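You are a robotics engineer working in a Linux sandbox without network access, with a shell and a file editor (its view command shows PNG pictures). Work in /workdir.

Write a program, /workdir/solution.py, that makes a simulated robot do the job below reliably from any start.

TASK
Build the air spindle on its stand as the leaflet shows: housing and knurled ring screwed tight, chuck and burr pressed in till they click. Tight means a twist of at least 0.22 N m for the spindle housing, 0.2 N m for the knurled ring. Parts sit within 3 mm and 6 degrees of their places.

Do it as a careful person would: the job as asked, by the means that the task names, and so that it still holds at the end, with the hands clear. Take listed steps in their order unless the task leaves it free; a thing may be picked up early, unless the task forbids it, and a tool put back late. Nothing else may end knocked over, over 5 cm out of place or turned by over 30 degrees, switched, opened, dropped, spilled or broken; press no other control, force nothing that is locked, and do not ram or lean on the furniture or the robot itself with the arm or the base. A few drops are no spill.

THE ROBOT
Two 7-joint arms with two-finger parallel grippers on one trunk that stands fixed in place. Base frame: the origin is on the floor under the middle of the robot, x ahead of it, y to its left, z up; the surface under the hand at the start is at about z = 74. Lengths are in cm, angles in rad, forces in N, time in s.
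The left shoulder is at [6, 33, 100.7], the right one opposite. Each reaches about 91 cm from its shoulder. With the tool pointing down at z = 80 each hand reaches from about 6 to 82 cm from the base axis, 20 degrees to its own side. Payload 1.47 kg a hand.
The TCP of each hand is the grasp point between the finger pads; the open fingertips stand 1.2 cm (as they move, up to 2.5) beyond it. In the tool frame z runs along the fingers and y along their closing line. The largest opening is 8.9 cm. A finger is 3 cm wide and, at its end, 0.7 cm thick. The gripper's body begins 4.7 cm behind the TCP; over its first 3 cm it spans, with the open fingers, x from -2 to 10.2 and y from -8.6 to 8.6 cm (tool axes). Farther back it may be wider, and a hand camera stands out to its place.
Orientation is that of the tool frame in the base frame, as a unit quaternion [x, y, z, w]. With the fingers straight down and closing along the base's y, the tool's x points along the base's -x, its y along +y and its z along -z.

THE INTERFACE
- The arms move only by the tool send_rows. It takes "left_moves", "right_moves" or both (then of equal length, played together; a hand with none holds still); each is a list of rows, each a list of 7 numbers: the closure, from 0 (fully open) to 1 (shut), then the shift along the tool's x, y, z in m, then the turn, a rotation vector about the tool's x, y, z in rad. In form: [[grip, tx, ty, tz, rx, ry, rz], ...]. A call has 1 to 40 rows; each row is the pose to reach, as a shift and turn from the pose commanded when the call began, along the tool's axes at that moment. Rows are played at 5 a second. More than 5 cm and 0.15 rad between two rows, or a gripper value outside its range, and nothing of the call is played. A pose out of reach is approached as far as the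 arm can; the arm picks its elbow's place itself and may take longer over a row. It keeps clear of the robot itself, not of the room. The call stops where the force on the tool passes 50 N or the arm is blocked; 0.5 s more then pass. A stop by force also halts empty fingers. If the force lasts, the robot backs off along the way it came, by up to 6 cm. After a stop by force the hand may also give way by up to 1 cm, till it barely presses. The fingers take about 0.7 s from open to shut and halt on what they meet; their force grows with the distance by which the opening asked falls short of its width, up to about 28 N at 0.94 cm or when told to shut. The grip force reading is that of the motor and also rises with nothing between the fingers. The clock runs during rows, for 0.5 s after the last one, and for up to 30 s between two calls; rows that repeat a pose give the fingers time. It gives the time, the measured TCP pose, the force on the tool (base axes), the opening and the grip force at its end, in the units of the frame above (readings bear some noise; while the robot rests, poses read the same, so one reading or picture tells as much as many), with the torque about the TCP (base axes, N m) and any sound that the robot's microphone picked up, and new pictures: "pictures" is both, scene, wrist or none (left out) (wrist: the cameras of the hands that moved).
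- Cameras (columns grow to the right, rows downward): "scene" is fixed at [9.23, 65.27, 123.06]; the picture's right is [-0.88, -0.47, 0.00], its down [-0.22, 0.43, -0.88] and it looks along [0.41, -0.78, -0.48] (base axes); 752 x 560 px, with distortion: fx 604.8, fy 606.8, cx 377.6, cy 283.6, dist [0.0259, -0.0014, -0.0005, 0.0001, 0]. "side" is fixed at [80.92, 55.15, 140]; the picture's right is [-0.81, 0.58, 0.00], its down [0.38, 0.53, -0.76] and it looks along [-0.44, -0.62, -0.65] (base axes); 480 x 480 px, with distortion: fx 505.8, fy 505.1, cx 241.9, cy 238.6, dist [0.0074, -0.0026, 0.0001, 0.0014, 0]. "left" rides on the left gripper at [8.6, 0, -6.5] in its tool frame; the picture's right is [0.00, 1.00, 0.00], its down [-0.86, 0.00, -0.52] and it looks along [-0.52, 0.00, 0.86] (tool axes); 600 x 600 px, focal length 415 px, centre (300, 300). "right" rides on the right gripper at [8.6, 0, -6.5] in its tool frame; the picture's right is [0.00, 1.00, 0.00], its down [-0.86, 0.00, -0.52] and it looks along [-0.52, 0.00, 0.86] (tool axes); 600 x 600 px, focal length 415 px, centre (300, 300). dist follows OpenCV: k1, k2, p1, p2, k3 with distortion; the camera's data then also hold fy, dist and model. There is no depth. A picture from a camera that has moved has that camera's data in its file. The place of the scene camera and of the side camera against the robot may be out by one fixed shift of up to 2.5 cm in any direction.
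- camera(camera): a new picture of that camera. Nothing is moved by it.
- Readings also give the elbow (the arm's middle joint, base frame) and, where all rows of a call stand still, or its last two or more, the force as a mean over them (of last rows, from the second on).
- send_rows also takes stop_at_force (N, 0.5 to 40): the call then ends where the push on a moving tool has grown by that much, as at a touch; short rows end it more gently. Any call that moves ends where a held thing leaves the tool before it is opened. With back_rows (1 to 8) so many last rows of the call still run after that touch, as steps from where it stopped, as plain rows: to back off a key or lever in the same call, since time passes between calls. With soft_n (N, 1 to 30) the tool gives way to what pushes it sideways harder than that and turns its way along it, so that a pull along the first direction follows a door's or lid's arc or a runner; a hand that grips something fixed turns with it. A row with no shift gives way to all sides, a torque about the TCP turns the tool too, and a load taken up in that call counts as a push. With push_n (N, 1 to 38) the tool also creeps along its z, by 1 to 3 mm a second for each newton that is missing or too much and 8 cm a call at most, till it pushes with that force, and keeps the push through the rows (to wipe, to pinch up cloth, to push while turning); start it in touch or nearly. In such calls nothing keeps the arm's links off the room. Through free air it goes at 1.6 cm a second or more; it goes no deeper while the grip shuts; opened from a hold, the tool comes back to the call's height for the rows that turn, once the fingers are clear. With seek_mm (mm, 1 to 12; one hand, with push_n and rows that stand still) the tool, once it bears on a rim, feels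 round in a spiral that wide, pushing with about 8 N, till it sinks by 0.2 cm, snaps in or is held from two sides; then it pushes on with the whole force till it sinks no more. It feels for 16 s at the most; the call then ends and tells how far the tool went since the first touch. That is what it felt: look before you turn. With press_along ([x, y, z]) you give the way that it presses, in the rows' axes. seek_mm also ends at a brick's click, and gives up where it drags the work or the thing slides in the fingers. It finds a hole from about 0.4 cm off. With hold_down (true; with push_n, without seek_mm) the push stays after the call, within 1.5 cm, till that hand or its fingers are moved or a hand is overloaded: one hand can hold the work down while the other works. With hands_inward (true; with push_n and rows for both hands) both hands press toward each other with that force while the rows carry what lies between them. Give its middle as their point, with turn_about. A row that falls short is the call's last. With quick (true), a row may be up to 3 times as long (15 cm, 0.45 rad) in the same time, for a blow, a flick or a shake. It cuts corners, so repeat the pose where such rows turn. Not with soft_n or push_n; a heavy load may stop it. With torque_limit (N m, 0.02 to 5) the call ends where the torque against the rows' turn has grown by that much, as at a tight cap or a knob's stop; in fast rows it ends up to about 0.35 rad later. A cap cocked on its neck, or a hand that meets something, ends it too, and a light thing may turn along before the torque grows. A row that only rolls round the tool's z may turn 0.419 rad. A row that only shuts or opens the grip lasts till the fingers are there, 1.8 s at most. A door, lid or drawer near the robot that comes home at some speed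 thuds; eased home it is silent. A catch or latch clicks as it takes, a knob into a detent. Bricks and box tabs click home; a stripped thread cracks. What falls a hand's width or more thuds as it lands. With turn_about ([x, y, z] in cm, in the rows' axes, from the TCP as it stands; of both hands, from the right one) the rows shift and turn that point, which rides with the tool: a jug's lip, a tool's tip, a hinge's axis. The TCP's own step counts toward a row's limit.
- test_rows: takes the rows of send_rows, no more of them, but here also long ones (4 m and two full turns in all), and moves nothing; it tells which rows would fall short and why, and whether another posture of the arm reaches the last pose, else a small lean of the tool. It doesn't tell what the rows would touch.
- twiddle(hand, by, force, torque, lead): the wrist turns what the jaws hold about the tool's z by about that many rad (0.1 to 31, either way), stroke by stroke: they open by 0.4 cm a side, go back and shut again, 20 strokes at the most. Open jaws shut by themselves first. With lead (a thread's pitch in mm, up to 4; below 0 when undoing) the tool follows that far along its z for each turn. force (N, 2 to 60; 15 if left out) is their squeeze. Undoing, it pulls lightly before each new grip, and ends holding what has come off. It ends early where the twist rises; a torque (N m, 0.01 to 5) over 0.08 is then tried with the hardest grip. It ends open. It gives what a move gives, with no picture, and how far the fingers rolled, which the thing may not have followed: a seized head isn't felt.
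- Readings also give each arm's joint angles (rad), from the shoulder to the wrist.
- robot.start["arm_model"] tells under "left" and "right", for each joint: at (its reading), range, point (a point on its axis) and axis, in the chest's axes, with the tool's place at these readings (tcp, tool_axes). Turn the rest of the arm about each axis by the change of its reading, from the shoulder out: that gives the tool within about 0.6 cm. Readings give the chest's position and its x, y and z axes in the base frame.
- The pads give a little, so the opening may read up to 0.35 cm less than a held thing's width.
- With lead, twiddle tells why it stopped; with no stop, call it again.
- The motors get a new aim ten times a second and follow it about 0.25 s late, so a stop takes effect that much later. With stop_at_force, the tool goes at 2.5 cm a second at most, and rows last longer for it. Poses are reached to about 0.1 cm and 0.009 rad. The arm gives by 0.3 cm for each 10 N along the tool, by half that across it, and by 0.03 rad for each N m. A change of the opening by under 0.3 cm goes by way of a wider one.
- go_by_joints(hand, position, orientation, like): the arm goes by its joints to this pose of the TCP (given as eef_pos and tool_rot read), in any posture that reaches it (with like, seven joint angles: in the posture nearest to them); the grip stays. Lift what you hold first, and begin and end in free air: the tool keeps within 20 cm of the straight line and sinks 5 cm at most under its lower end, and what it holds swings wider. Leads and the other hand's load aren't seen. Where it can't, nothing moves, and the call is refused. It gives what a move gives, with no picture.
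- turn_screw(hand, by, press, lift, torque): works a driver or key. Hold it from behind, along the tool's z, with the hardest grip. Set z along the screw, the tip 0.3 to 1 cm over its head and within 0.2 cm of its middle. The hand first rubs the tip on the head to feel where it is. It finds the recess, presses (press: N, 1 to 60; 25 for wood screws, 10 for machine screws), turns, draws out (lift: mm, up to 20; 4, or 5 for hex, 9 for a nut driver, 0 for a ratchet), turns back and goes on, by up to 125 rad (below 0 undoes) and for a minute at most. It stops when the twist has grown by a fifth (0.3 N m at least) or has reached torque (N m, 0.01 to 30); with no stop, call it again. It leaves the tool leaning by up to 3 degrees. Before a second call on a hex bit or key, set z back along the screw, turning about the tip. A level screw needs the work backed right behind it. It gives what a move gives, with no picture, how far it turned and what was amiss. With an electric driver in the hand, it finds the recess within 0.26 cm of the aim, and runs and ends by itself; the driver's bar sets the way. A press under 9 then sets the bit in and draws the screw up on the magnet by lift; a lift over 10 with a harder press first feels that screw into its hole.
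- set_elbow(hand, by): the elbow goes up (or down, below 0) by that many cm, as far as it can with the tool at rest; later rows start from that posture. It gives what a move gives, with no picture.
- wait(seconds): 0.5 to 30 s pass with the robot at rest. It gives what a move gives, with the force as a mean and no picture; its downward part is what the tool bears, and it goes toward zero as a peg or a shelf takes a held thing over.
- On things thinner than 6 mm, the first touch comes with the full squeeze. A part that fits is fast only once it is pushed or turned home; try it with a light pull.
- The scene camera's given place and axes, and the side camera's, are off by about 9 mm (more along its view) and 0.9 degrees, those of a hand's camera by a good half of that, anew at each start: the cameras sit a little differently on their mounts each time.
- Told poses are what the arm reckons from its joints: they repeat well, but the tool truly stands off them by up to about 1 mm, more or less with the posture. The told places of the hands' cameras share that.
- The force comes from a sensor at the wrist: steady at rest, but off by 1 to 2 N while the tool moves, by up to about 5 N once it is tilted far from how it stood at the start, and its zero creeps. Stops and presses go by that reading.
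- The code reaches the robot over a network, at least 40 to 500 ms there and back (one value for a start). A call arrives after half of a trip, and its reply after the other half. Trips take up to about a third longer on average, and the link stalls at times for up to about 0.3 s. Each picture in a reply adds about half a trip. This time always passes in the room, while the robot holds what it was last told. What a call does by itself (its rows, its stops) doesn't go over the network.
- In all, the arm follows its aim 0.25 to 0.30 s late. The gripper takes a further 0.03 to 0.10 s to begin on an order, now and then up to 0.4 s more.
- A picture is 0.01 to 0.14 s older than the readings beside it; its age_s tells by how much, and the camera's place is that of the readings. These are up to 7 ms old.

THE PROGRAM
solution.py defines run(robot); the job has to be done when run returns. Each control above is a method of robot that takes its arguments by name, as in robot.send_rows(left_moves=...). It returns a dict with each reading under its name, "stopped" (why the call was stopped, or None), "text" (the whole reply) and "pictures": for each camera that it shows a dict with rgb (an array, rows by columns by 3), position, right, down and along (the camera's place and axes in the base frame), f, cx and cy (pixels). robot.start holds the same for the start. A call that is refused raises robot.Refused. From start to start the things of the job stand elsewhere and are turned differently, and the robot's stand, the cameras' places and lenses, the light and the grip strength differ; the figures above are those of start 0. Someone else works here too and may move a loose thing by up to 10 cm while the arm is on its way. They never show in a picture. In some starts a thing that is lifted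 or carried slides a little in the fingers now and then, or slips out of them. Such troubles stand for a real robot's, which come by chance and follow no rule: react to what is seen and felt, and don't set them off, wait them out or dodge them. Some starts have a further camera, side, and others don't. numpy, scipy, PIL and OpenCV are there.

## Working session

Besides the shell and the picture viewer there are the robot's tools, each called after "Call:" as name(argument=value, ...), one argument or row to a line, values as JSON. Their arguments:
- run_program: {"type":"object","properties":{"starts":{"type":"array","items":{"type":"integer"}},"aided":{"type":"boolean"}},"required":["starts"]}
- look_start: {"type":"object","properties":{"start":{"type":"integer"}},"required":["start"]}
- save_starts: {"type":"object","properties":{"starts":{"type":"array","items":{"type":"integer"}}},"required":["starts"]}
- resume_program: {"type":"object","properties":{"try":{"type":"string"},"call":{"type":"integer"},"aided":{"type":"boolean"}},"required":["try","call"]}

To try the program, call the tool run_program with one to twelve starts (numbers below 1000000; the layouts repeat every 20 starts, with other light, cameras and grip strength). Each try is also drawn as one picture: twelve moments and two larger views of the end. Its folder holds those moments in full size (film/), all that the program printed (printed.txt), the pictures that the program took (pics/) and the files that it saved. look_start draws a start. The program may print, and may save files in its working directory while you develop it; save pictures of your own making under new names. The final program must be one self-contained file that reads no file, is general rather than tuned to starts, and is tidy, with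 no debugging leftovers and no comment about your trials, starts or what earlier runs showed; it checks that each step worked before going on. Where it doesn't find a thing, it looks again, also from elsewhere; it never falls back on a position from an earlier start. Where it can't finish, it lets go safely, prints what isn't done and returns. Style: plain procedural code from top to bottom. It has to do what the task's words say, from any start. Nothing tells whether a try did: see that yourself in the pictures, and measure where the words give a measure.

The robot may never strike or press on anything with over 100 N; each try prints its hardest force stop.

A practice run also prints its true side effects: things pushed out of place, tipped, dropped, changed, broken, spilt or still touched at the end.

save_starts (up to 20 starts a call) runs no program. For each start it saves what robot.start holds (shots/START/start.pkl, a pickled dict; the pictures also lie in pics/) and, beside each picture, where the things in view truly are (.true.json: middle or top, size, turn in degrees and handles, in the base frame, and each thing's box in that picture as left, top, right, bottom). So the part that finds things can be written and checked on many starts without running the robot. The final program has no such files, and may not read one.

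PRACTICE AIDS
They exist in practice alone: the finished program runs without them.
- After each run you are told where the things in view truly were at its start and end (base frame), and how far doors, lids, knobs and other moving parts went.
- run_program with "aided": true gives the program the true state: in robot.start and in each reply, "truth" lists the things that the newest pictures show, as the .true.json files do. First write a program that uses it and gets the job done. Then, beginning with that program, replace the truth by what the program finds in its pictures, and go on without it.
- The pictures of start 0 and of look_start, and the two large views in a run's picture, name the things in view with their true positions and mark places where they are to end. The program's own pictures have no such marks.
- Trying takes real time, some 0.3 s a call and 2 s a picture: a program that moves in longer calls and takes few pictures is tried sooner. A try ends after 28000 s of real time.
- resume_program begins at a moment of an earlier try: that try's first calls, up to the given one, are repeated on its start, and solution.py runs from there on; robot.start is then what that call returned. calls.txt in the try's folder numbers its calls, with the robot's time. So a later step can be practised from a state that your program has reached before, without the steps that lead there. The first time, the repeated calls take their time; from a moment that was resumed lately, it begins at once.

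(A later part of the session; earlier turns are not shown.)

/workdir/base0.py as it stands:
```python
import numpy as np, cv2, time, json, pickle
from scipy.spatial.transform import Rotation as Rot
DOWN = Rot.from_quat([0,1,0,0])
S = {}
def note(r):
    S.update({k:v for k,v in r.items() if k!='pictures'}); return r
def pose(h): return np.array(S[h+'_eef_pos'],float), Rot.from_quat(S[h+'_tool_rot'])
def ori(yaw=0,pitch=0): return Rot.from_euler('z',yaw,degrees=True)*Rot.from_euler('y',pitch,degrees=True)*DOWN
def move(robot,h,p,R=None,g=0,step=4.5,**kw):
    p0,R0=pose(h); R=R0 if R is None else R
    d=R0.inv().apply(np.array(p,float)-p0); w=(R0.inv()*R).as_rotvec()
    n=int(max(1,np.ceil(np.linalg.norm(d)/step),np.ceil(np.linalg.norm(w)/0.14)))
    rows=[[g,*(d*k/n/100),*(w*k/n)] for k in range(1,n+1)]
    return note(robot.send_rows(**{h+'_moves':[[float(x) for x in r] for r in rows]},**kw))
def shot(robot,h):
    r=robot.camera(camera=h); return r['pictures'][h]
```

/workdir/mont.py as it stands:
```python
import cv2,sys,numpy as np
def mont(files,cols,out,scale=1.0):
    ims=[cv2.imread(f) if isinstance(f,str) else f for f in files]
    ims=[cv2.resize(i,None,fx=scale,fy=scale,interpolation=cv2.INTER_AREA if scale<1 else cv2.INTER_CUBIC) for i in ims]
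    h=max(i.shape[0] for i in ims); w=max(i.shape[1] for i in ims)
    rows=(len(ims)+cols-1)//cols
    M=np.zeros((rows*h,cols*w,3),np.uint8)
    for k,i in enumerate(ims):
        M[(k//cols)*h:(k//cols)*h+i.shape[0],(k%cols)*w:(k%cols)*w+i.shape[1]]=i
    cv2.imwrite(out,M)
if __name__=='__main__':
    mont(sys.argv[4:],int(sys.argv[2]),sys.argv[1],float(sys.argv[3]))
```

View /workdir/v/a.png

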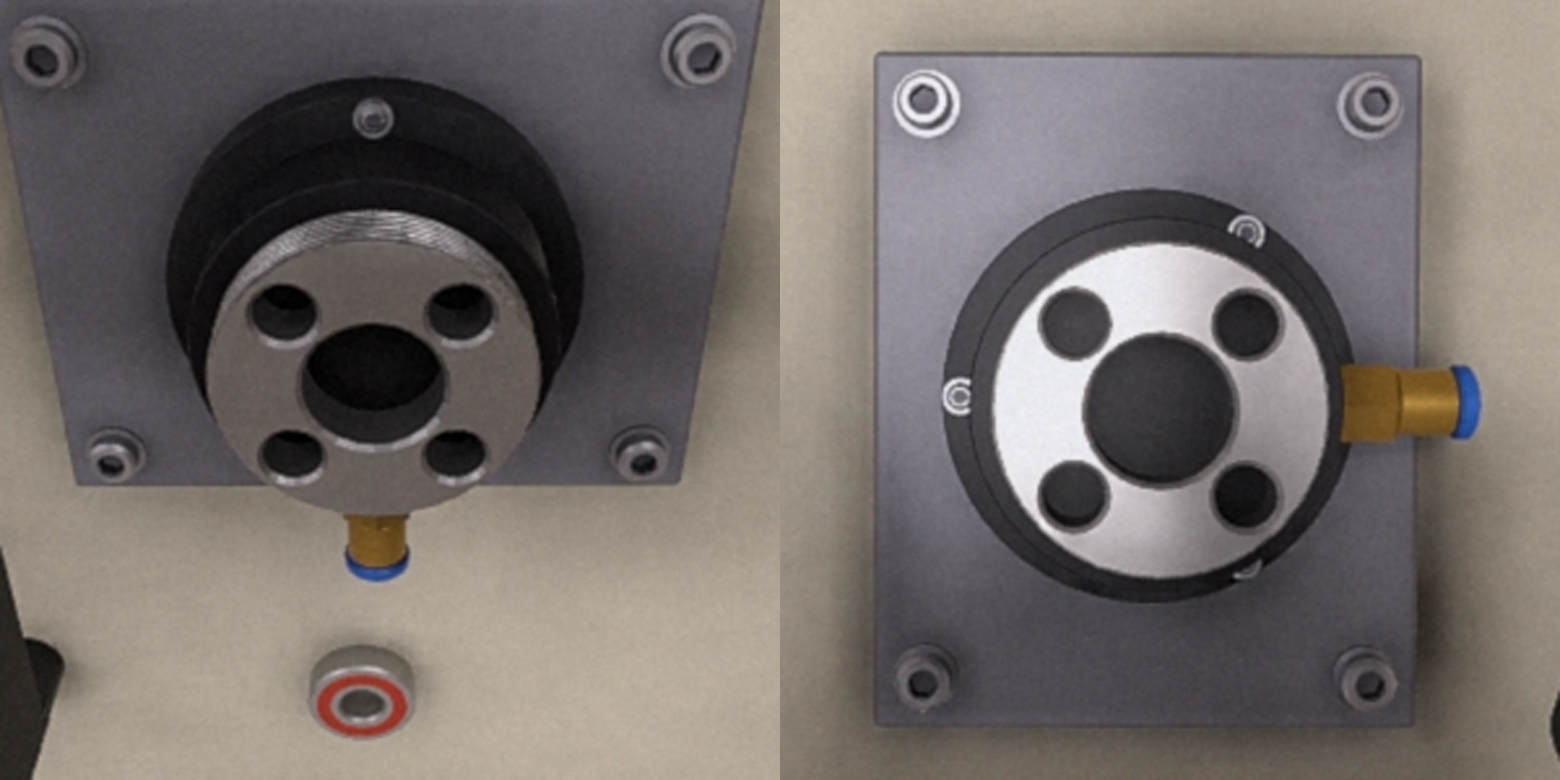

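```bash
cd /workdir; mkdir -p src; cat > src/20_edges.py <<'E'
# ---------------------------------------------------------------- poses and cameras

def frame(rot=None, pos=(0, 0, 0)):
    """A pose as a 4 x 4 matrix."""
    pose = np.eye(4)
    if rot is not None:
        pose[:3, :3] = rot
    pose[:3, 3] = pos
    return pose


def turn(axis, degrees):
    return Rotation.from_euler(axis, degrees, degrees=True).as_matrix()


def nudge(six):
    """The pose of a shift (three numbers) and a rotation vector (three more)."""
    return frame(cv2.Rodrigues(np.asarray(six[3:6], float))[0], six[:3])


def inverse(pose):
    return frame(pose[:3, :3].T, -pose[:3, :3].T @ pose[:3, 3])


def apply(pose, points):
    return np.asarray(points, float) @ pose[:3, :3].T + pose[:3, 3]


def shifted(pose, x=0.0, y=0.0, z=0.0):
    return frame(pose[:3, :3], pose[:3, 3] + (x, y, z))


def rotvec(rot):
    return Rotation.from_matrix(rot[:3, :3]).as_rotvec()


def unit(vector):
    return np.asarray(vector, float) / np.maximum(norm(vector, axis=-1, keepdims=True), 1e-9)


def wrap(degrees, period=360.0):
    return (degrees + period / 2) % period - period / 2


def pixels(view, points):
    """Where points given in the camera's frame fall in the picture."""
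    return view["f"] * points[..., :2] / np.maximum(points[..., 2:], 0.5) + view["centre"]


def camera_of(view):
    return view["tool"] @ MOUNT @ nudge(mount_error[view["hand"]])


def project(view, points):
    return pixels(view, apply(inverse(camera_of(view)), points))


def on_level(view, uv, z):
    """The points at height z that are seen at the pixels uv."""
    camera = camera_of(view)
    flat = (np.asarray(uv, float) - view["centre"]) / view["f"]
    rays = np.concatenate([flat, np.ones_like(flat[..., :1])], -1) @ camera[:3, :3].T
    return camera[:3, 3] + rays * (z - camera[2, 3]) / np.minimum(rays[..., 2:], -0.05)


def sample(image, uv, smooth=True):
    """The image's values at an array of pixels; zero outside it."""
    grid = np.asarray(uv, np.float32)
    flat = grid if grid.ndim == 3 else grid.reshape(1, -1, 2)
    if flat.size == 0:
        return np.zeros(grid.shape[:-1] + image.shape[2:], image.dtype)
    values = cv2.remap(image, flat, None, cv2.INTER_LINEAR if smooth else cv2.INTER_NEAREST)
    return values.reshape(grid.shape[:-1] + image.shape[2:])


# ---------------------------------------------------------------- fitting outlines to pictures
# An outline is an array with a point and its tangent in each row.

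def circle(radius, z, x=0.0, y=0.0, step=0.12):
    angle = np.linspace(0, 2 * np.pi, int(np.clip(2 * np.pi * radius / step, 20, 96)), endpoint=False)
    cos, sin = np.cos(angle), np.sin(angle)
    return np.stack([x + radius * cos, y + radius * sin, z + 0 * cos, -sin, cos, 0 * cos], 1)


def line(start, end, step=0.12):
    start, end = np.asarray(start, float), np.asarray(end, float)
    count = int(np.clip(norm(end - start) / step, 1, 60))
    share = (np.arange(count)[:, None] + 0.5) / count
    return np.hstack([start + share * (end - start), np.tile(unit(end - start), (count, 1))])


def rectangle(half_x, half_y, z, step=0.2):
    corners = [(half_x, half_y, z), (-half_x, half_y, z), (-half_x, -half_y, z), (half_x, -half_y, z)]
    return np.vstack([line(corners[k - 1], corners[k], step) for k in range(4)])


def edges_across(view, uv, normals, reach):
    """Offsets and strengths of the three strongest edges along each normal, within reach pixels."""
    steps = np.arange(-np.ceil(reach) - 2, np.ceil(reach) + 2.1, 1.0)
    along = normals[:, ::-1] * (1, -1)
    colour = sum(sample(view["image"], (uv + k * along)[:, None] + steps[:, None] * normals[:, None])
                 for k in (-1.0, 0.0, 1.0)) / 3
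    slope = norm(colour[:, 2:] - colour[:, :-2], axis=2)
    before, middle, after = slope[:, :-2], slope[:, 1:-1], slope[:, 2:]
    strength = np.where((middle >= before) & (middle > after), middle, 0.0)
    offset = steps[2:-2] + np.clip(0.5 * (after - before) / np.maximum(2 * middle - before - after, 1e-6), -0.5, 0.5)
    best = np.argsort(-strength, axis=1)[:, :3]
    return np.take_along_axis(offset, best, 1), np.take_along_axis(strength, best, 1)


def trace(sight, values):
    """The outline's points that the picture can show: in the object's frame, as pixels, and their normals."""
    view, outline, place, mask = sight
    pose = place(values)
    points = outline(inverse(pose)[:3, 3])
    uv = pixels(view, apply(pose, points[:, :3]))
    normals = unit(pixels(view, apply(pose, points[:, :3] + 0.01 * points[:, 3:])) - uv)[:, ::-1] * (1, -1)
    shown = sample(mask, uv, False) > 0
    return points[shown, :3], uv[shown], normals[shown]


def fit(sights, values, spread, reaches):
    """Adjust the values till the outlines lie on the pictures' edges.

    A sight is (view, outline, place, mask): outline(eye) gives what is visible from a point of the object's
    frame, place(values) the object's pose in the camera's frame, and mask the pixels that may be used.
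    Gives the values and, for each sight, the share of its outline that met an edge.
    """
    prior = np.array(values, float)
    values, spread = prior.copy(), np.asarray(spread, float)
    shares = np.zeros(len(sights))
    for reach in reaches:
        slopes, offsets, strengths, owners = [], [], [], []
        for number, sight in enumerate(sights):
            view, _, place, _ = sight
            points, uv, normals = trace(sight, values)
            if len(points) < 8:
                continue
            moved = [pixels(view, apply(place(values + step), points)) for step in 1e-4 * np.eye(len(values))]
            slopes.append(((np.array(moved) - uv) * normals).sum(2).T / 1e-4)
            offset, strength = edges_across(view, uv, normals, reach)
            offsets.append(offset)
            strengths.append(strength / view["edge_floor"])
            owners.append(np.full(len(points), number))
        if not slopes:
            return values, np.zeros(len(sights))
        slopes, offsets, strengths, owners = map(np.concatenate, (slopes, offsets, strengths, owners))
        trust = np.where(strengths > 1, strengths / (strengths + 3), 0.0)
        change, rows = np.zeros(len(values)), np.arange(len(slopes))
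        for width in np.geomspace(reach * 0.8, max(0.25 * reach, 0.6), 5):
            misses = offsets - (slopes @ change)[:, None]
            weights = trust / (1 + (misses / width) ** 2) ** 2
            choice = weights.argmax(1)
            weight = weights[rows, choice] / (2 * width) ** 2
            change = np.linalg.solve(slopes.T @ (weight[:, None] * slopes) + np.diag(spread ** -2),
                                     slopes.T @ (weight * offsets[rows, choice]) + (prior - values) / spread ** 2)
        values += change
        met = ((np.abs(offsets - (slopes @ change)[:, None]) < 1.0) & (strengths > 1)).any(1)
        shares = np.bincount(owners, met, len(sights)) / np.maximum(np.bincount(owners, None, len(sights)), 1)
    return values, shares


E
cat > dev.py <<'E'
import numpy as np, cv2, json, glob, pickle, sys, time
from numpy.linalg import norm
from scipy.spatial.transform import Rotation
from mont import mont
np.set_printoptions(precision=3,suppress=True,linewidth=160)
mount_error={'left':np.zeros(6),'right':np.zeros(6)}
exec(open('src/20_edges.py').read())
a=np.arctan2(0.517,0.856)
MOUNT=frame(np.array([[0,1,0],[-np.cos(a),0,-np.sin(a)],[-np.sin(a),0,np.cos(a)]]).T,(8.6,0,-6.4))
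def load(f):
    j=json.load(open(f.replace('.png','.json'))); rgb=cv2.imread(f)[...,::-1].copy()
    R=Rotation.from_matrix(np.array([j['right'],j['down'],j['along']]).T).as_matrix()
    img=cv2.GaussianBlur(rgb.astype(np.float32),(0,0),0.7)
    m=np.zeros(rgb.shape[:2],np.uint8); m[3:-3,3:-3]=1
    return dict(rgb=rgb,image=img,f=j['f'],centre=np.array([j['cx'],j['cy']])-0.5,tool=frame(R,j['position'])@inverse(MOUNT),hand='left' if 'left' in f else 'right',edge_floor=8.0,free=m)
def draw(sight,x,scale=2,crop=True,img=None,pad=25):
    v=sight[0]; p,uv,n=trace(sight,x)
    im=cv2.resize(v['rgb'][...,::-1],None,fx=scale,fy=scale,interpolation=cv2.INTER_CUBIC) if img is None else img
    for u in (uv+0.5)*scale-0.5: cv2.circle(im,tuple(int(round(c*16)) for c in u),10,(0,255,0),-1,cv2.LINE_AA,4)
    if crop and len(uv):
        lo=np.maximum(uv.min(0)-pad,0)*scale; hi=(uv.max(0)+pad)*scale
        im=im[int(lo[1]):int(hi[1]),int(lo[0]):int(hi[0])]
    return im
E
cat > t1.py <<'E'
from dev import *
fs=[f'runs/003_start0/pics/{n:03d}_right.png' for n in (80,82,85,87,90,92,94,97,99,101)]
V=[load(f) for f in fs]
for v in V: print(v['tool'][:3,3])
# hand-picked: view 0 & 4
def px(a,x0,y0): return (np.array(a,float)+0.5)/2.6-0.5+(x0,y0)
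A={'h1':((282,315),(1074-780,495)),'h2':((462,314),(1074-780,323)),'h3':((292,458),(1246-780,497)),'h4':((455,457),(1248-780,325)),'c':((373,388),(1161-780,410)),'p1':((77,485),(1413-780,725)),'p2':((680,484),(1420-780,57))}
for k,(a,b) in A.items():
    best=min((norm(on_level(V[0],px(a,150,170),z)-on_level(V[4],px(b,180,170),z)),z) for z in np.arange(73,81,0.02))
    print(k,best,on_level(V[4],px(b,180,170),best[1]))
E
python3 t1.py
```

```text
[44.945 -5.072 85.487]
[45.051 -4.982 85.514]
[45.068 -4.942 85.524]
[45.017 -4.997 85.467]
[45.108 -8.477 84.582]
[48.554 -5.001 84.56 ]
[43.146 -4.998 85.166]
[40.043 -4.919 95.088]
[49.908  4.987 89.688]
[ 49.945 -15.06   90.062]
h1 (np.float64(0.2728151911571029), np.float64(77.15999999999917)) [44.813 -7.055 77.16 ]
h2 (np.float64(0.344045468099442), np.float64(77.19999999999916)) [44.793 -4.295 77.2  ]
h3 (np.float64(0.304155009189085), np.float64(77.25999999999915)) [47.558 -7.049 77.26 ]
h4 (np.float64(0.3272312237149491), np.float64(77.23999999999916)) [47.566 -4.306 77.24 ]
c (np.float64(0.31746301485428985), np.float64(77.17999999999917)) [46.196 -5.677 77.18 ]
p1 (np.float64(0.20707199100135826), np.float64(73.0)) [ 51.55  -12.268  73.   ]
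p2 (np.float64(0.32824771138216113), np.float64(73.02)) [51.526  1.016 73.02 ]
```

```bash
cd /workdir; cat > t1.py <<'E'
from dev import *
from scipy.optimize import least_squares
fs=[f'runs/003_start0/pics/{n:03d}_right.png' for n in (80,82,85,87,90,92,94,97,99,101)]
V=[load(f) for f in fs]
G=dict(top=4.5,rc=1.03,rh=0.52,bc=1.7,ro=2.3,px=4.75,py=6.0,pz=1.2,rb=3.5,zb=1.6)
def parts(G):
    o=[circle(G['rc'],G['top']),circle(G['ro'],G['top'])]+[circle(G['rh'],G['top'],G['bc']*np.cos(a),G['bc']*np.sin(a)) for a in np.radians([45,135,225,315])]
    return o+[rectangle(G['px'],G['py'],G['pz'])]
def outline(eye): return np.vstack(parts(G))
def slide(sight,x,reach):
    v=sight[0]; p,uv,n=trace(sight,x)
    g=cv2.GaussianBlur(v['image'],(0,0),1.5); gx=cv2.Sobel(g,-1,1,0); gy=cv2.Sobel(g,-1,0,1)
    sh=np.mgrid[-reach:reach+1:2,-reach:reach+1:2].reshape(2,-1).T
    q=uv[None]+sh[:,None]
    s=np.minimum(norm(sample(gx,q)*n[:,:1]+sample(gy,q)*n[:,1:],axis=2),60).mean(1)
    return sh[s.argmax()]
ims=[];P=[]
for v in V:
    T=inverse(camera_of(v))@frame(None,(45.5,-5.2,74))
    s=(v,outline,lambda x:T,v['free']); d=slide(s,None,40)
    T=shifted(T,*(d/v['f']*apply(T,(0,0,3))[2]))
    s=(v,outline,lambda x:T@nudge(x),v['free'])
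    x,sh=fit([s],np.zeros(6),[1,1,1,.02,.02,.02],(10,8,6,4,3,2)); P.append(T@nudge(x)); print(d,x,sh)
    ims.append(draw(s,x,1.5))
def res(x):
    o=[]
    for v,T in zip(V,P):
        E=inverse(frame(turn('z',x[9]),x[6:9]))@v['tool']@MOUNT@nudge(x[:6])@T
        o+=[apply(E,(0,0,3))-(0,0,3),rotvec(E)*5]
    return np.concatenate(o)
r=least_squares(res,[0,0,0,0,0,0,45,-5,74,0]); print(r.x); print(res(r.x).reshape(-1,6))
np.save('v/x.npy',r.x)
mont(ims[:6],3,'v/a.png')
E
python3 t1.py
```

```text
[-4 -8] [-0.071  0.019  0.068 -0.001  0.012  0.001] [0.577]
[2 6] [ 0.104  0.051 -0.154  0.026  0.008  0.011] [0.569]
[24 10] [0.057 0.139 0.032 0.003 0.    0.001] [0.518]
[34 -8] [ 0.123  0.132  0.17   0.009 -0.008  0.001] [0.546]
[12 10] [ 0.011  0.033  0.501  0.004 -0.004  0.003] [0.567]
[ -4 -10] [ 0.006  0.057  0.109  0.015 -0.007  0.002] [0.571]
[-4 -4] [ 0.164  0.048 -0.083 -0.011 -0.002  0.001] [0.403]
[-2 -6] [-0.341 -0.062  0.398 -0.002  0.019  0.002] [0.618]
[-2 -4] [-0.182  0.162  0.455 -0.001  0.001 -0.   ] [0.587]
[-6 -4] [-0.194 -0.187  0.346  0.002  0.006  0.003] [0.592]
[-0.574  0.198 -0.121 -0.015  0.001  0.003 45.534 -5.926 74.431  0.023]
[[-0.026  0.024 -0.196  0.004 -0.014 -0.005]
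 [-0.042 -0.012 -0.109  0.069 -0.01   0.043]
 [ 0.059  0.041  0.158 -0.054  0.03  -0.006]
 [ 0.013  0.002 -0.102  0.031  0.037 -0.006]
 [-0.085 -0.128  0.221 -0.053 -0.027 -0.003]
 [-0.015  0.011 -0.195  0.08  -0.111 -0.008]
 [ 0.242  0.083 -0.219 -0.04  -0.085 -0.003]
 [-0.198 -0.009  0.161  0.001  0.018 -0.004]
 [ 0.006  0.264  0.174  0.005 -0.069 -0.012]
 [ 0.046 -0.276  0.107  0.021 -0.044  0.005]]
```

View /workdir/v/a.png

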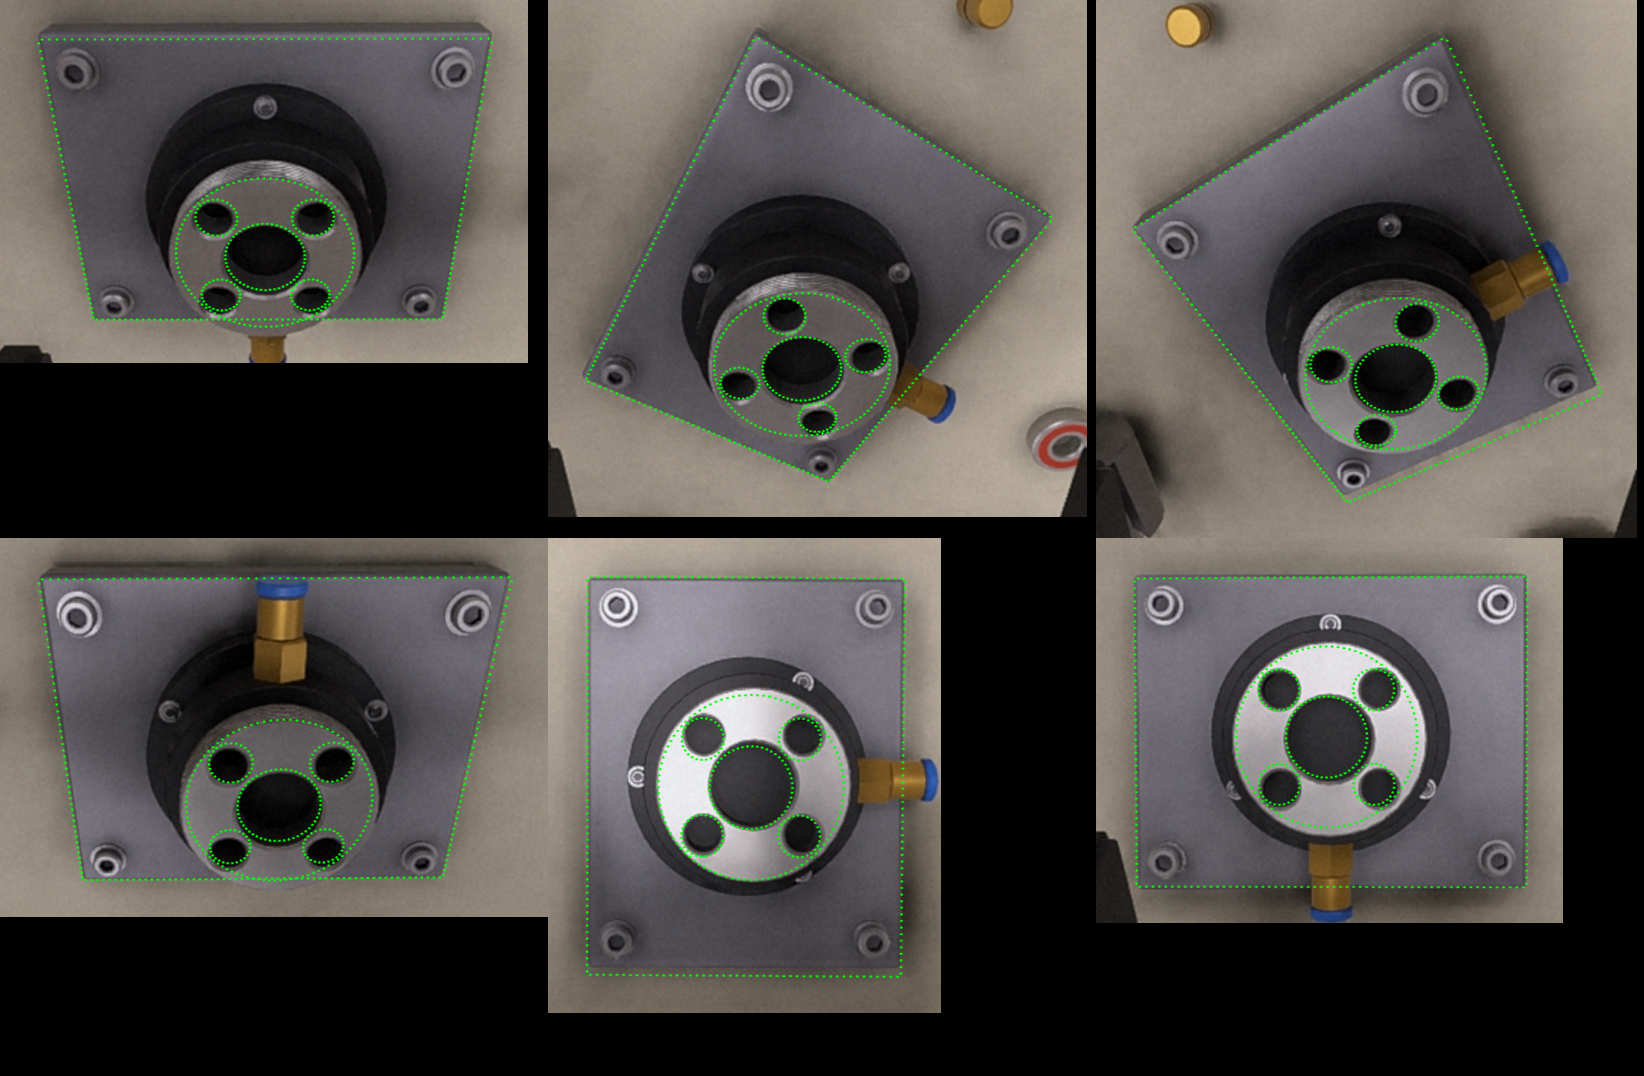

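```bash
cd /workdir; cat >> dev.py <<'E'
def circ(r,z,x=0,y=0,n=48):
    a=np.linspace(0,2*np.pi,n,endpoint=False);c,s=np.cos(a),np.sin(a)
    return np.stack([x+r*c,y+r*s,z+0*c,-s,c,0*c],1)
def lin(a,b,n=30):
    a,b=np.array(a,float),np.array(b,float);t=(np.arange(n)[:,None]+.5)/n
    return np.hstack([a+t*(b-a),np.tile(unit(b-a),(n,1))])
def gfit(model,G,sp,reaches,vis=None):
    """model(G)->list of (view, T(obj->cam), pts); vis(G,k,T,pts)->bool. sp: dict of free params->prior sigma"""
    keys=list(sp); G=dict(G); x0=np.array([G[k] for k in keys],float); x=x0.copy(); S=np.array([sp[k] for k in keys])
    def ev(x): return model({**G,**dict(zip(keys,x))})
    for reach in reaches:
        M=ev(x); D=[ev(x+1e-4*e) for e in np.eye(len(x))]; J=[];O=[];W=[];UV=[]
        for k,(v,T,p) in enumerate(M):
            uv=pixels(v,apply(T,p[:,:3])); n=unit(pixels(v,apply(T,p[:,:3]+.01*p[:,3:]))-uv)[:,::-1]*(1,-1)
            ok=sample(v['free'],uv,False)>0
            if vis: ok&=vis({**G,**dict(zip(keys,x))},k,T,p)
            UV.append(uv[ok])
            if ok.sum()==0: continue
            J.append(np.array([((pixels(v,apply(d[k][1],d[k][2][ok,:3]))-uv[ok])*n[ok]).sum(1)/1e-4 for d in D]).T)
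            o,s=edges_across(v,uv[ok],n[ok],reach); O.append(o); W.append(s/v['edge_floor'])
        J,O,W=map(np.concatenate,(J,O,W)); tr=np.where(W>1,W/(W+3),0); c=np.zeros(len(x)); r=np.arange(len(J))
        for wd in np.geomspace(reach*.8,max(.25*reach,.6),5):
            m=O-(J@c)[:,None]; w=tr/(1+(m/wd)**2)**2; ch=w.argmax(1); w=w[r,ch]/(2*wd)**2
            H=J.T@(w[:,None]*J)+np.diag(S**-2.)
            c=np.linalg.solve(H,J.T@(w*O[r,ch])+(x0-x)/S**2)
        x+=c
    m=(O-(J@c)[:,None])[r,ch]; ok=(abs(m)<1)&(W[r,ch]>1)
    print('share %.2f rms %.2f'%(ok.mean(),m[ok].std()),' '.join(f'{k}={a:.3f}' for k,a in zip(keys,x)))
    return {**G,**dict(zip(keys,x))},[(m[0],u) for m,u in zip(M,UV)]
def show(v,uv,scale=2,pad=15,size=None,col=(0,255,0)):
    lo=np.maximum(uv.min(0)-pad,0).astype(int); hi=(uv.max(0)+pad).astype(int)
    im=v['rgb'][lo[1]:hi[1],lo[0]:hi[0],::-1]
    if size: scale=size/max(im.shape[:2])
    im=cv2.resize(im,None,fx=scale,fy=scale,interpolation=cv2.INTER_CUBIC)
    for u in (uv-lo+0.5)*scale-0.5: cv2.circle(im,tuple(int(round(c*16)) for c in u),9,col,-1,cv2.LINE_AA,4)
    return im
E
cat > t2.py <<'E'
from dev import *
fs=[f'runs/003_start0/pics/{n:03d}_right.png' for n in (80,82,85,87,90,92,94,97,99,101)]
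V=[load(f) for f in fs]
x=np.load('v/x.npy')
G=dict(top=4.7,rc=1.1,rh=0.54,bc=1.78,ro=2.45,px=4.8,py=6.0,pz=1.2,rb=3.5,zb=1.6,m0=x[0],m1=x[1],m2=x[2],m3=x[3],m4=x[4],m5=x[5],X=x[6],Y=x[7],Z=74,yaw=0)
def model(G):
    o=[circ(G['rc'],G['top']),circ(G['ro'],G['top'],n=80)]+[circ(G['rh'],G['top'],G['bc']*np.cos(a),G['bc']*np.sin(a),n=28) for a in np.radians([45,135,225,315])]
    c=[(G['px']*a,G['py']*b,G['pz']) for a,b in ((1,1),(-1,1),(-1,-1),(1,-1))]
    p=np.vstack(o+[lin(c[k-1],c[k],50) for k in range(4)])
    return [(v,inverse(v['tool']@MOUNT@nudge([G['m%d'%i] for i in range(6)]))@frame(turn('z',G['yaw']),(G['X']+G.get('x%d'%k,0),G['Y']+G.get('y%d'%k,0),G['Z']+G.get('z%d'%k,0))),p) for k,v in enumerate(V)]
sp={k:0.3 for k in G if k not in('Z','rb','zb')}
G,U=gfit(model,G,sp,(14,12,10,8,6,5,4,3,3,2,2))
mont([show(*u,size=500) for u in U[:6]],3,'v/a.png')
sp={a+str(k):0.1 for k in range(10) for a in 'xyz'}
gfit(model,{**G,**{k:0 for k in sp}},sp,(3,2,2))
E
python3 t2.py
```

```text
share 0.78 rms 0.46 top=4.847 rc=1.099 rh=0.477 bc=1.811 ro=2.504 px=4.973 py=6.127 pz=1.199 m0=-0.693 m1=0.134 m2=-0.408 m3=-0.015 m4=0.006 m5=0.004 X=45.485 Y=-5.951 yaw=0.040
share 0.83 rms 0.41 x0=-0.009 y0=0.009 z0=0.014 x1=-0.014 y1=0.000 z1=0.027 x2=0.007 y2=-0.000 z2=0.002 x3=-0.072 y3=0.008 z3=-0.121 x4=0.002 y4=0.008 z4=0.041 x5=0.016 y5=0.007 z5=-0.061 x6=0.013 y6=0.036 z6=0.027 x7=-0.074 y7=0.015 z7=0.100 x8=-0.010 y8=-0.009 z8=-0.011 x9=-0.001 y9=-0.011 z9=0.001
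```

View /workdir/v/a.png

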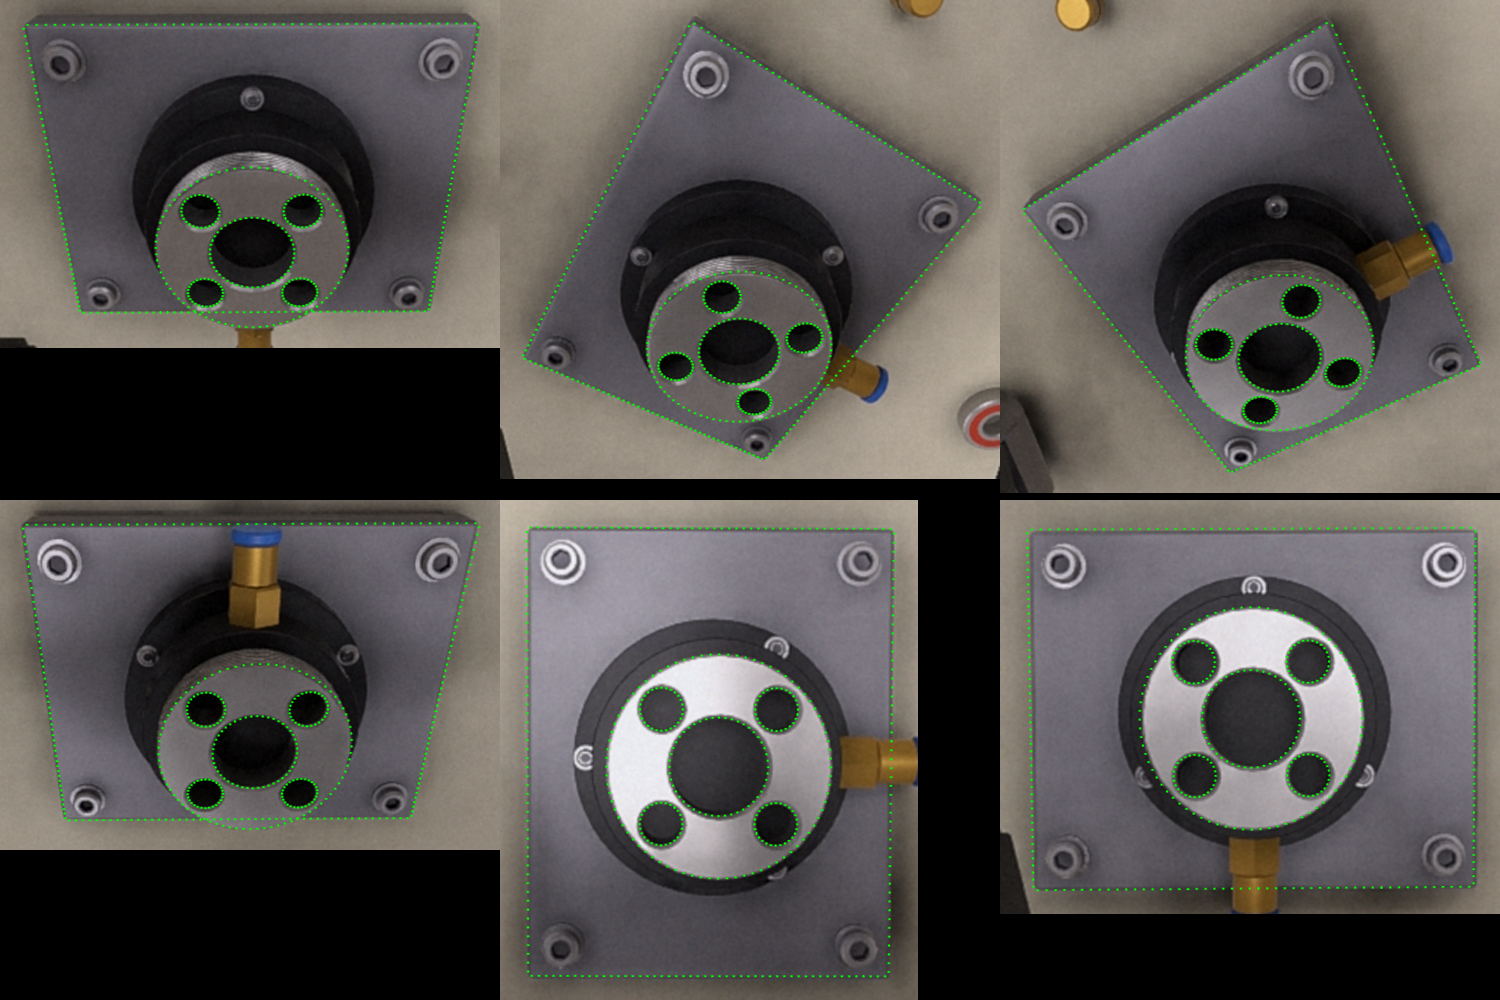

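```bash
cd /workdir; cat base0.py > solution.py; cat >> solution.py <<'E'
def run(robot):
    note(robot.start); L=[]
    move(robot,'left',[35,35,105])
    def log(tag,r):
        p=r['pictures']['right']; L.append((tag,r['right_eef_pos'],r['right_tool_rot'],r['right_joint angles'],p))
    log('arrive',move(robot,'right',[45.5,-6,85],ori(-45),pictures='wrist'))
    def step(tag,rows): log(tag,note(robot.send_rows(right_moves=[[0,*r,0,0,0] for r in rows],pictures='wrist')))
    step('still',[[0,0,0]])
    step('still',[[0,0,0]]*10)
    for k in range(6): step('x.03',[[0.0003,0,0]])
    for k in range(3): step('x.15',[[-0.0015,0,0]])
    for k in range(2): step('y.25',[[0,0.0025,0]])
    for k in range(2): step('y-.25',[[0,-0.0025,0]])
    for k in range(3): step('bob',[[0,0,-0.003],[0,0,0]])
    for k in range(2): step('big',[[0.03,0,-0.003],[0,0,0]]); step('still',[[0,0,0]]*2)
    print(robot.camera(camera='right').keys())
    pickle.dump(L,open('log.pkl','wb'))
E
```

```text
(no output)
```

Call:
run_program(
  starts=[0],
  aided=true,
)

```text
start 0: the program ran to its end; ended at 29 s after 25 calls; force stops 0; side effects: none; picture: runs/004_start0/film.png
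truly, at the start (base frame, cm): float piston middle [45.2, 3.5, 75.0], turned -29.0 degrees; fibre vane middle [33.5, -20.6, 76.7], turned 0.0 degrees; float piston middle [48.7, 7.4, 75.0], turned -120.0 degrees; fibre vane middle [33.5, -24.2, 76.7], turned 0.0 degrees; float piston middle [58.9, 22.2, 75.0], turned 135.0 degrees; fibre vane middle [33.5, -27.8, 76.7], turned 0.0 degrees; float piston middle [71.7, 14.4, 75.0], turned 164.0 degrees; fibre vane middle [33.5, -31.4, 76.7], turned 0.0 degrees; bronze end plate middle [46.1, -21.2, 75.4], turned -127.0 degrees; red end plate middle [27.3, 5.9, 74.5], turned 21.0 degrees; ball bearing middle [35.1, 2.1, 74.4], turned -96.0 degrees; ball bearing middle [57.5, -6.4, 74.4], turned 163.0 degrees; slotted rotor middle [33.2, -7.7, 75.7], turned -21.0 degrees; motor liner middle [28.3, 28.0, 76.3], turned -96.0 degrees; spindle nose middle [47.8, -34.7, 77.3], turned 33.0 degrees; rubber bellows middle [38.8, -41.3, 75.2], turned 72.0 degrees
truly, at the end (base frame, cm): float piston middle [45.2, 3.5, 75.0], turned -29.0 degrees; fibre vane middle [33.5, -20.6, 76.7], turned 0.0 degrees; float piston middle [48.7, 7.4, 75.0], turned -120.0 degrees; fibre vane middle [33.5, -24.2, 76.7], turned 0.0 degrees; float piston middle [58.9, 22.2, 75.0], turned 135.0 degrees; fibre vane middle [33.5, -27.8, 76.7], turned 0.0 degrees; float piston middle [71.7, 14.4, 75.0], turned 164.0 degrees; fibre vane middle [33.5, -31.4, 76.7], turned 0.0 degrees; bronze end plate middle [46.1, -21.2, 75.4], turned -127.0 degrees; red end plate middle [27.3, 5.9, 74.5], turned 21.0 degrees; ball bearing middle [35.1, 2.1, 74.4], turned -96.0 degrees; ball bearing middle [57.5, -6.4, 74.4], turned 163.0 degrees; slotted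 rotor middle [33.2, -7.7, 75.7], turned -21.0 degrees; motor liner middle [28.3, 28.0, 76.3], turned -96.0 degrees; spindle nose middle [47.8, -34.7, 77.3], turned 33.0 degrees; rubber bellows middle [38.8, -41.3, 75.2], turned 72.0 degrees
dict_keys(['stopped', 'text', 'taken', 'truth', 'pictures'])
```

```bash
cd /workdir; cat >> dev.py <<'E'
def fromp(j,hand):
    rgb=j['rgb']
    R=Rotation.from_matrix(np.array([j['right'],j['down'],j['along']]).T).as_matrix()
    img=cv2.GaussianBlur(rgb.astype(np.float32),(0,0),0.7)
    m=np.zeros(rgb.shape[:2],np.uint8); m[3:-3,3:-3]=1
    return dict(rgb=rgb,image=img,f=j['f'],centre=np.array([j['cx'],j['cy']])-0.5,tool=frame(R,j['position'])@inverse(MOUNT),hand=hand,edge_floor=8.0,free=m)
E
cat > t3.py <<'E'
from dev import *
L=pickle.load(open(sorted(glob.glob('runs/*/log.pkl')+glob.glob('log.pkl'))[-1],'rb'))
mount_error['right']=np.array([-.693,.134,-.408,-.015,.006,.004])
O=np.vstack([circle(1.1,4.85),circle(2.5,4.85),rectangle(4.97,6.13,1.2)]+[circle(.477,4.85,1.81*np.cos(a),1.81*np.sin(a)) for a in np.radians([45,135,225,315])])
for tag,p,q,j,pic in L:
    v=fromp(pic,'right'); T=v['tool']
    if tag=='arrive': T0=T
    x,s=fit([(v,lambda e:O,lambda x:inverse(T@nudge(x)@MOUNT@nudge(mount_error['right']))@frame(None,(45.485,-5.951,74)),v['free'])],np.zeros(6),[1,1,1,.0003,.0003,.03],(5,3,2,2,2))
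    A=inverse(T0)@frame(Rotation.from_quat(q).as_matrix(),p); B=inverse(T0)@T; C=B@nudge(x)
    print(f'{tag:7}',A[:3,3].round(2),(rotvec(A)*1000).round(),'| cam',B[:3,3].round(2),(rotvec(B)*1000).round(1),'| img',C[:3,3].round(3),(rotvec(C)*1000).round(1)[2],np.round((np.array(j)-L[0][3])*1000).astype(int))
E
python3 t3.py
```

```text
arrive  [ 0.02 -0.02 -0.  ] [-0.  1. -0.] | cam [0. 0. 0.] [0. 0. 0.] | img [ 0.09  -0.026 -0.032] -0.8 [0 0 0 0 0 0 0]
still   [ 0.05 -0.04 -0.01] [-0.  1. -0.] | cam [ 0.03 -0.   -0.01] [-0.8  0.  -0.9] | img [ 0.106 -0.001 -0.102] -0.2 [ 2 -2  0  2  0 -2  0]
still   [ 0.05 -0.04 -0.01] [-0.  1. -0.] | cam [ 0.03 -0.   -0.01] [-0.8 -0.  -0.9] | img [ 0.105  0.    -0.101] -0.3 [ 2 -2  0  2  0 -2  0]
x.03    [ 0.05 -0.04 -0.01] [-0.  1. -0.] | cam [ 0.03 -0.   -0.01] [-0.8 -0.1 -1. ] | img [ 0.105  0.001 -0.101] -0.2 [ 2 -2  0  2  0 -2  0]
x.03    [ 0.15 -0.02 -0.01] [-0.  1. -3.] | cam [ 0.17  0.03 -0.02] [-1.  -0.1 -1.4] | img [ 0.206  0.023 -0.097] -1.1 [ 4  0  0  2  0 -2  2]
x.03    [ 0.14 -0.02 -0.01] [-0.  1. -0.] | cam [ 0.16  0.03 -0.02] [-1.  -0.  -1.2] | img [ 0.203  0.027 -0.101] -1.0 [ 4  0  0  2  0 -2  2]
x.03    [ 0.14 -0.02 -0.01] [-0.  1. -0.] | cam [ 0.16  0.03 -0.02] [-1.  -0.1 -1.2] | img [ 0.201  0.028 -0.102] -0.9 [ 4  0  0  2  0 -2  2]
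x.03    [ 0.14 -0.02 -0.01] [-0.  1. -0.] | cam [ 0.15  0.03 -0.02] [-1.  -0.1 -1.2] | img [ 0.203  0.026 -0.102] -0.9 [ 4  0  0  2  0 -2  2]
x.03    [ 0.26  0.03 -0.02] [-1. -1. -1.] | cam [ 0.26  0.07 -0.02] [-0.9 -0.2 -1.3] | img [ 0.311  0.06  -0.099] -0.8 [ 4  0  2  0  0 -2  4]
x.15    [ 0.14  0.01 -0.03] [-0.  1. -0.] | cam [ 0.15  0.02 -0.01] [-1.1  0.1 -1. ] | img [ 0.188  0.029 -0.101] -1.0 [ 2 -2  2  2 -2 -2  2]
x.15    [-0.07 -0.06 -0.03] [-0.  1. -0.] | cam [-0.06 -0.03 -0.02] [-0.7  0.1 -0.7] | img [-0.003 -0.032 -0.112] -0.5 [-1 -2  0  2 -2 -2 -1]
x.15    [-0.16 -0.   -0.02] [-0.  1. -0.] | cam [-0.15  0.03 -0.02] [-0.9  0.4 -1.1] | img [-0.103  0.02  -0.111] -0.2 [-5  2  2 -2  1  0 -5]
y.25    [-0.21  0.2  -0.02] [ 1. -2. -0.] | cam [-0.2   0.24 -0.01] [-0.6 -0.1 -1.3] | img [-0.146  0.23  -0.107] -0.2 [-12   9   7 -10   7   4  -8]
y.25    [-0.2   0.49 -0.02] [ 1. -2. -0.] | cam [-0.2   0.53 -0.02] [-0.9 -0.1 -0.6] | img [-0.166  0.5   -0.099] 1.9 [-19  19  14 -23  14   9 -12]
y-.25   [-0.23  0.23 -0.01] [-0.  1. -0.] | cam [-0.22  0.24  0.01] [-1.   0.2 -1.1] | img [-0.307  0.317  0.075] -0.5 [-15   9   9 -10   7   4 -10]
y-.25   [-0.17  0.01 -0.03] [-0.  1. -0.] | cam [-0.17  0.04 -0.02] [-1.4  0.3 -1.2] | img [-0.132  0.052 -0.111] -0.7 [-8  0  5 -2  0 -2 -5]
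bob     [-0.19  0.01 -0.08] [-0.  1. -0.] | cam [-0.2   0.04 -0.07] [-0.8  0.1 -1.2] | img [-0.123  0.04  -0.161] -0.4 [-10  -2   7  -4  -4   0  -3]
bob     [-0.21  0.01 -0.07] [-0.  1. -0.] | cam [-0.22  0.04 -0.07] [-1.   0.3 -1.1] | img [-0.154  0.037 -0.159] -0.3 [-14  -2   9  -2  -4   0  -3]
bob     [-0.21 -0.08 -0.05] [ 1. -2. -0.] | cam [-0.2  -0.05 -0.05] [-1.2  0.  -1.1] | img [-0.297  0.014  0.005] 0.3 [-12  -3   9   2  -7  -2  -1]
big     [-0.25 -0.04 -0.01] [-0.  1. -0.] | cam [-0.25  0.02  0.01] [-1.1 -0.  -1. ] | img [-0.245  0.034  0.109] -1.0 [-26  -5  23  -2 -11  -3   2]
still   [-0.21 -0.03 -0.  ] [-0.  1. -0.] | cam [-0.21  0.02  0.02] [-1.2 -0.1 -1.2] | img [-0.161  0.016 -0.1  ] -0.3 [-26  -5  23   0 -11  -3   2]
big     [-0.15 -0.06 -0.06] [-0.  1. -1.] | cam [-0.12 -0.05 -0.06] [-1.   1.3 -1.8] | img [-0.065 -0.048 -0.116] -1.3 [ 2  0 -5  0  3  2 -8]
still   [-0.21 -0.08 -0.05] [-0.  1. -0.] | cam [-0.18 -0.06 -0.06] [-1.1  0.2 -0.9] | img [-0.134 -0.058 -0.158] -0.3 [ 4  0 -7  2  1  0 -7]
```

```bash
cd /workdir
cat > t2.py <<'E'
from dev import *
fs=[f'runs/003_start0/pics/{n:03d}_right.png' for n in (80,82,85,87,90,92,94,97,99,101)]+['runs/002_start0/pics/019_right.png']
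V=[load(f) for f in fs]
G=dict(top=4.85,rc=1.08,rh=0.48,ch=0.08,cz=0.08,bc=1.8,ro=2.5,px=4.97,py=6.13,pz=1.2,rb=3.6,zb=1.7,m0=-.69,m1=.134,m2=-.4,m3=-.015,m4=.006,m5=.004,X=45.485,Y=-5.95,Z=74,yaw=0,fs=0,bx=4.0,by=5.2,bz=1.35,br=.6)
def model(G):
    o=[circ(G['rc']+G['ch'],G['top']),circ(G['rc'],G['top']-G['cz']),circ(G['ro'],G['top'],n=80),circ(G['rb'],G['zb'],n=80)]
    for a in np.radians([45,135,225,315]):
        o+=[circ(G['rh']+G['ch'],G['top'],G['bc']*np.cos(a),G['bc']*np.sin(a),n=28),circ(G['rh'],G['top']-G['cz'],G['bc']*np.cos(a),G['bc']*np.sin(a),n=28)]
    for z in (G['pz'],0):
        c=[(G['px']*a,G['py']*b,z) for a,b in ((1,1),(-1,1),(-1,-1),(1,-1))]
        o+=[lin(c[k-1],c[k],50) for k in range(4)]
    p=np.vstack(o)
    return [(v,np.diag([1+G['fs'],1+G['fs'],1,1])@inverse(v['tool']@MOUNT@nudge([G['m%d'%i] for i in range(6)]))@frame(turn('z',G['yaw']),(G['X']+G.get('x%d'%k,0),G['Y']+G.get('y%d'%k,0),G['Z']+G.get('z%d'%k,0))),p) for k,v in enumerate(V)]
def vis(G,k,T,p):
    eye=np.linalg.inv(T)[:3,3]; d=unit(eye-p[:,:3]); q=p[:,None,:3]+d[:,None]*np.geomspace(.1,8,30)[:,None]
    r=np.hypot(q[...,0],q[...,1]); z=q[...,2]
    h=((abs(q[...,0])<G['px']-.01)&(abs(q[...,1])<G['py']-.01)&(z<1.15))|((r<2.9)&(z<3.8))|((r<2.5)&(z<4.6))
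    return ~h.any(1)
sp={k:0.3 for k in G if k not in('Z','fs','bx','by','bz','br')}
G,U=gfit(model,G,sp,(5,4,3,3,2,2,2),vis)
G2,U2=gfit(model,G,{**sp,'fs':.02,'Z':.3},(3,3,2,2,2,2),vis)
mont([show(*U2[i],size=750) for i in (0,3,4,5)],2,'v/a.png')
sp={a+str(k):0.1 for k in range(11) for a in 'xyz'}
gfit(model,{**G2,**{k:0 for k in sp}},sp,(3,2,2),vis)
E
python3 t2.py
```

```text
share 0.76 rms 0.45 top=4.858 rc=1.098 rh=0.475 ch=-0.000 cz=0.002 bc=1.811 ro=2.507 px=4.965 py=6.127 pz=1.210 rb=3.689 zb=1.589 m0=-0.670 m1=0.152 m2=-0.408 m3=-0.014 m4=0.005 m5=0.003 X=45.488 Y=-5.950 yaw=0.064
share 0.77 rms 0.45 top=4.843 rc=1.098 rh=0.475 ch=-0.000 cz=0.002 bc=1.811 ro=2.508 px=4.967 py=6.125 pz=1.183 rb=3.683 zb=1.550 m0=-0.668 m1=0.156 m2=-0.510 m3=-0.014 m4=0.005 m5=0.003 X=45.488 Y=-5.951 yaw=0.065 fs=0.006 Z=74.016
share 0.80 rms 0.39 x0=-0.007 y0=0.018 z0=0.012 x1=-0.002 y1=0.001 z1=0.022 x2=0.008 y2=0.001 z2=0.009 x3=-0.020 y3=0.015 z3=-0.046 x4=0.000 y4=0.002 z4=0.050 x5=0.022 y5=0.006 z5=-0.048 x6=-0.025 y6=0.044 z6=0.052 x7=-0.011 y7=0.014 z7=0.008 x8=-0.012 y8=-0.001 z8=-0.001 x9=-0.000 y9=-0.006 z9=-0.008 x10=0.006 y10=-0.033 z10=-0.031
```

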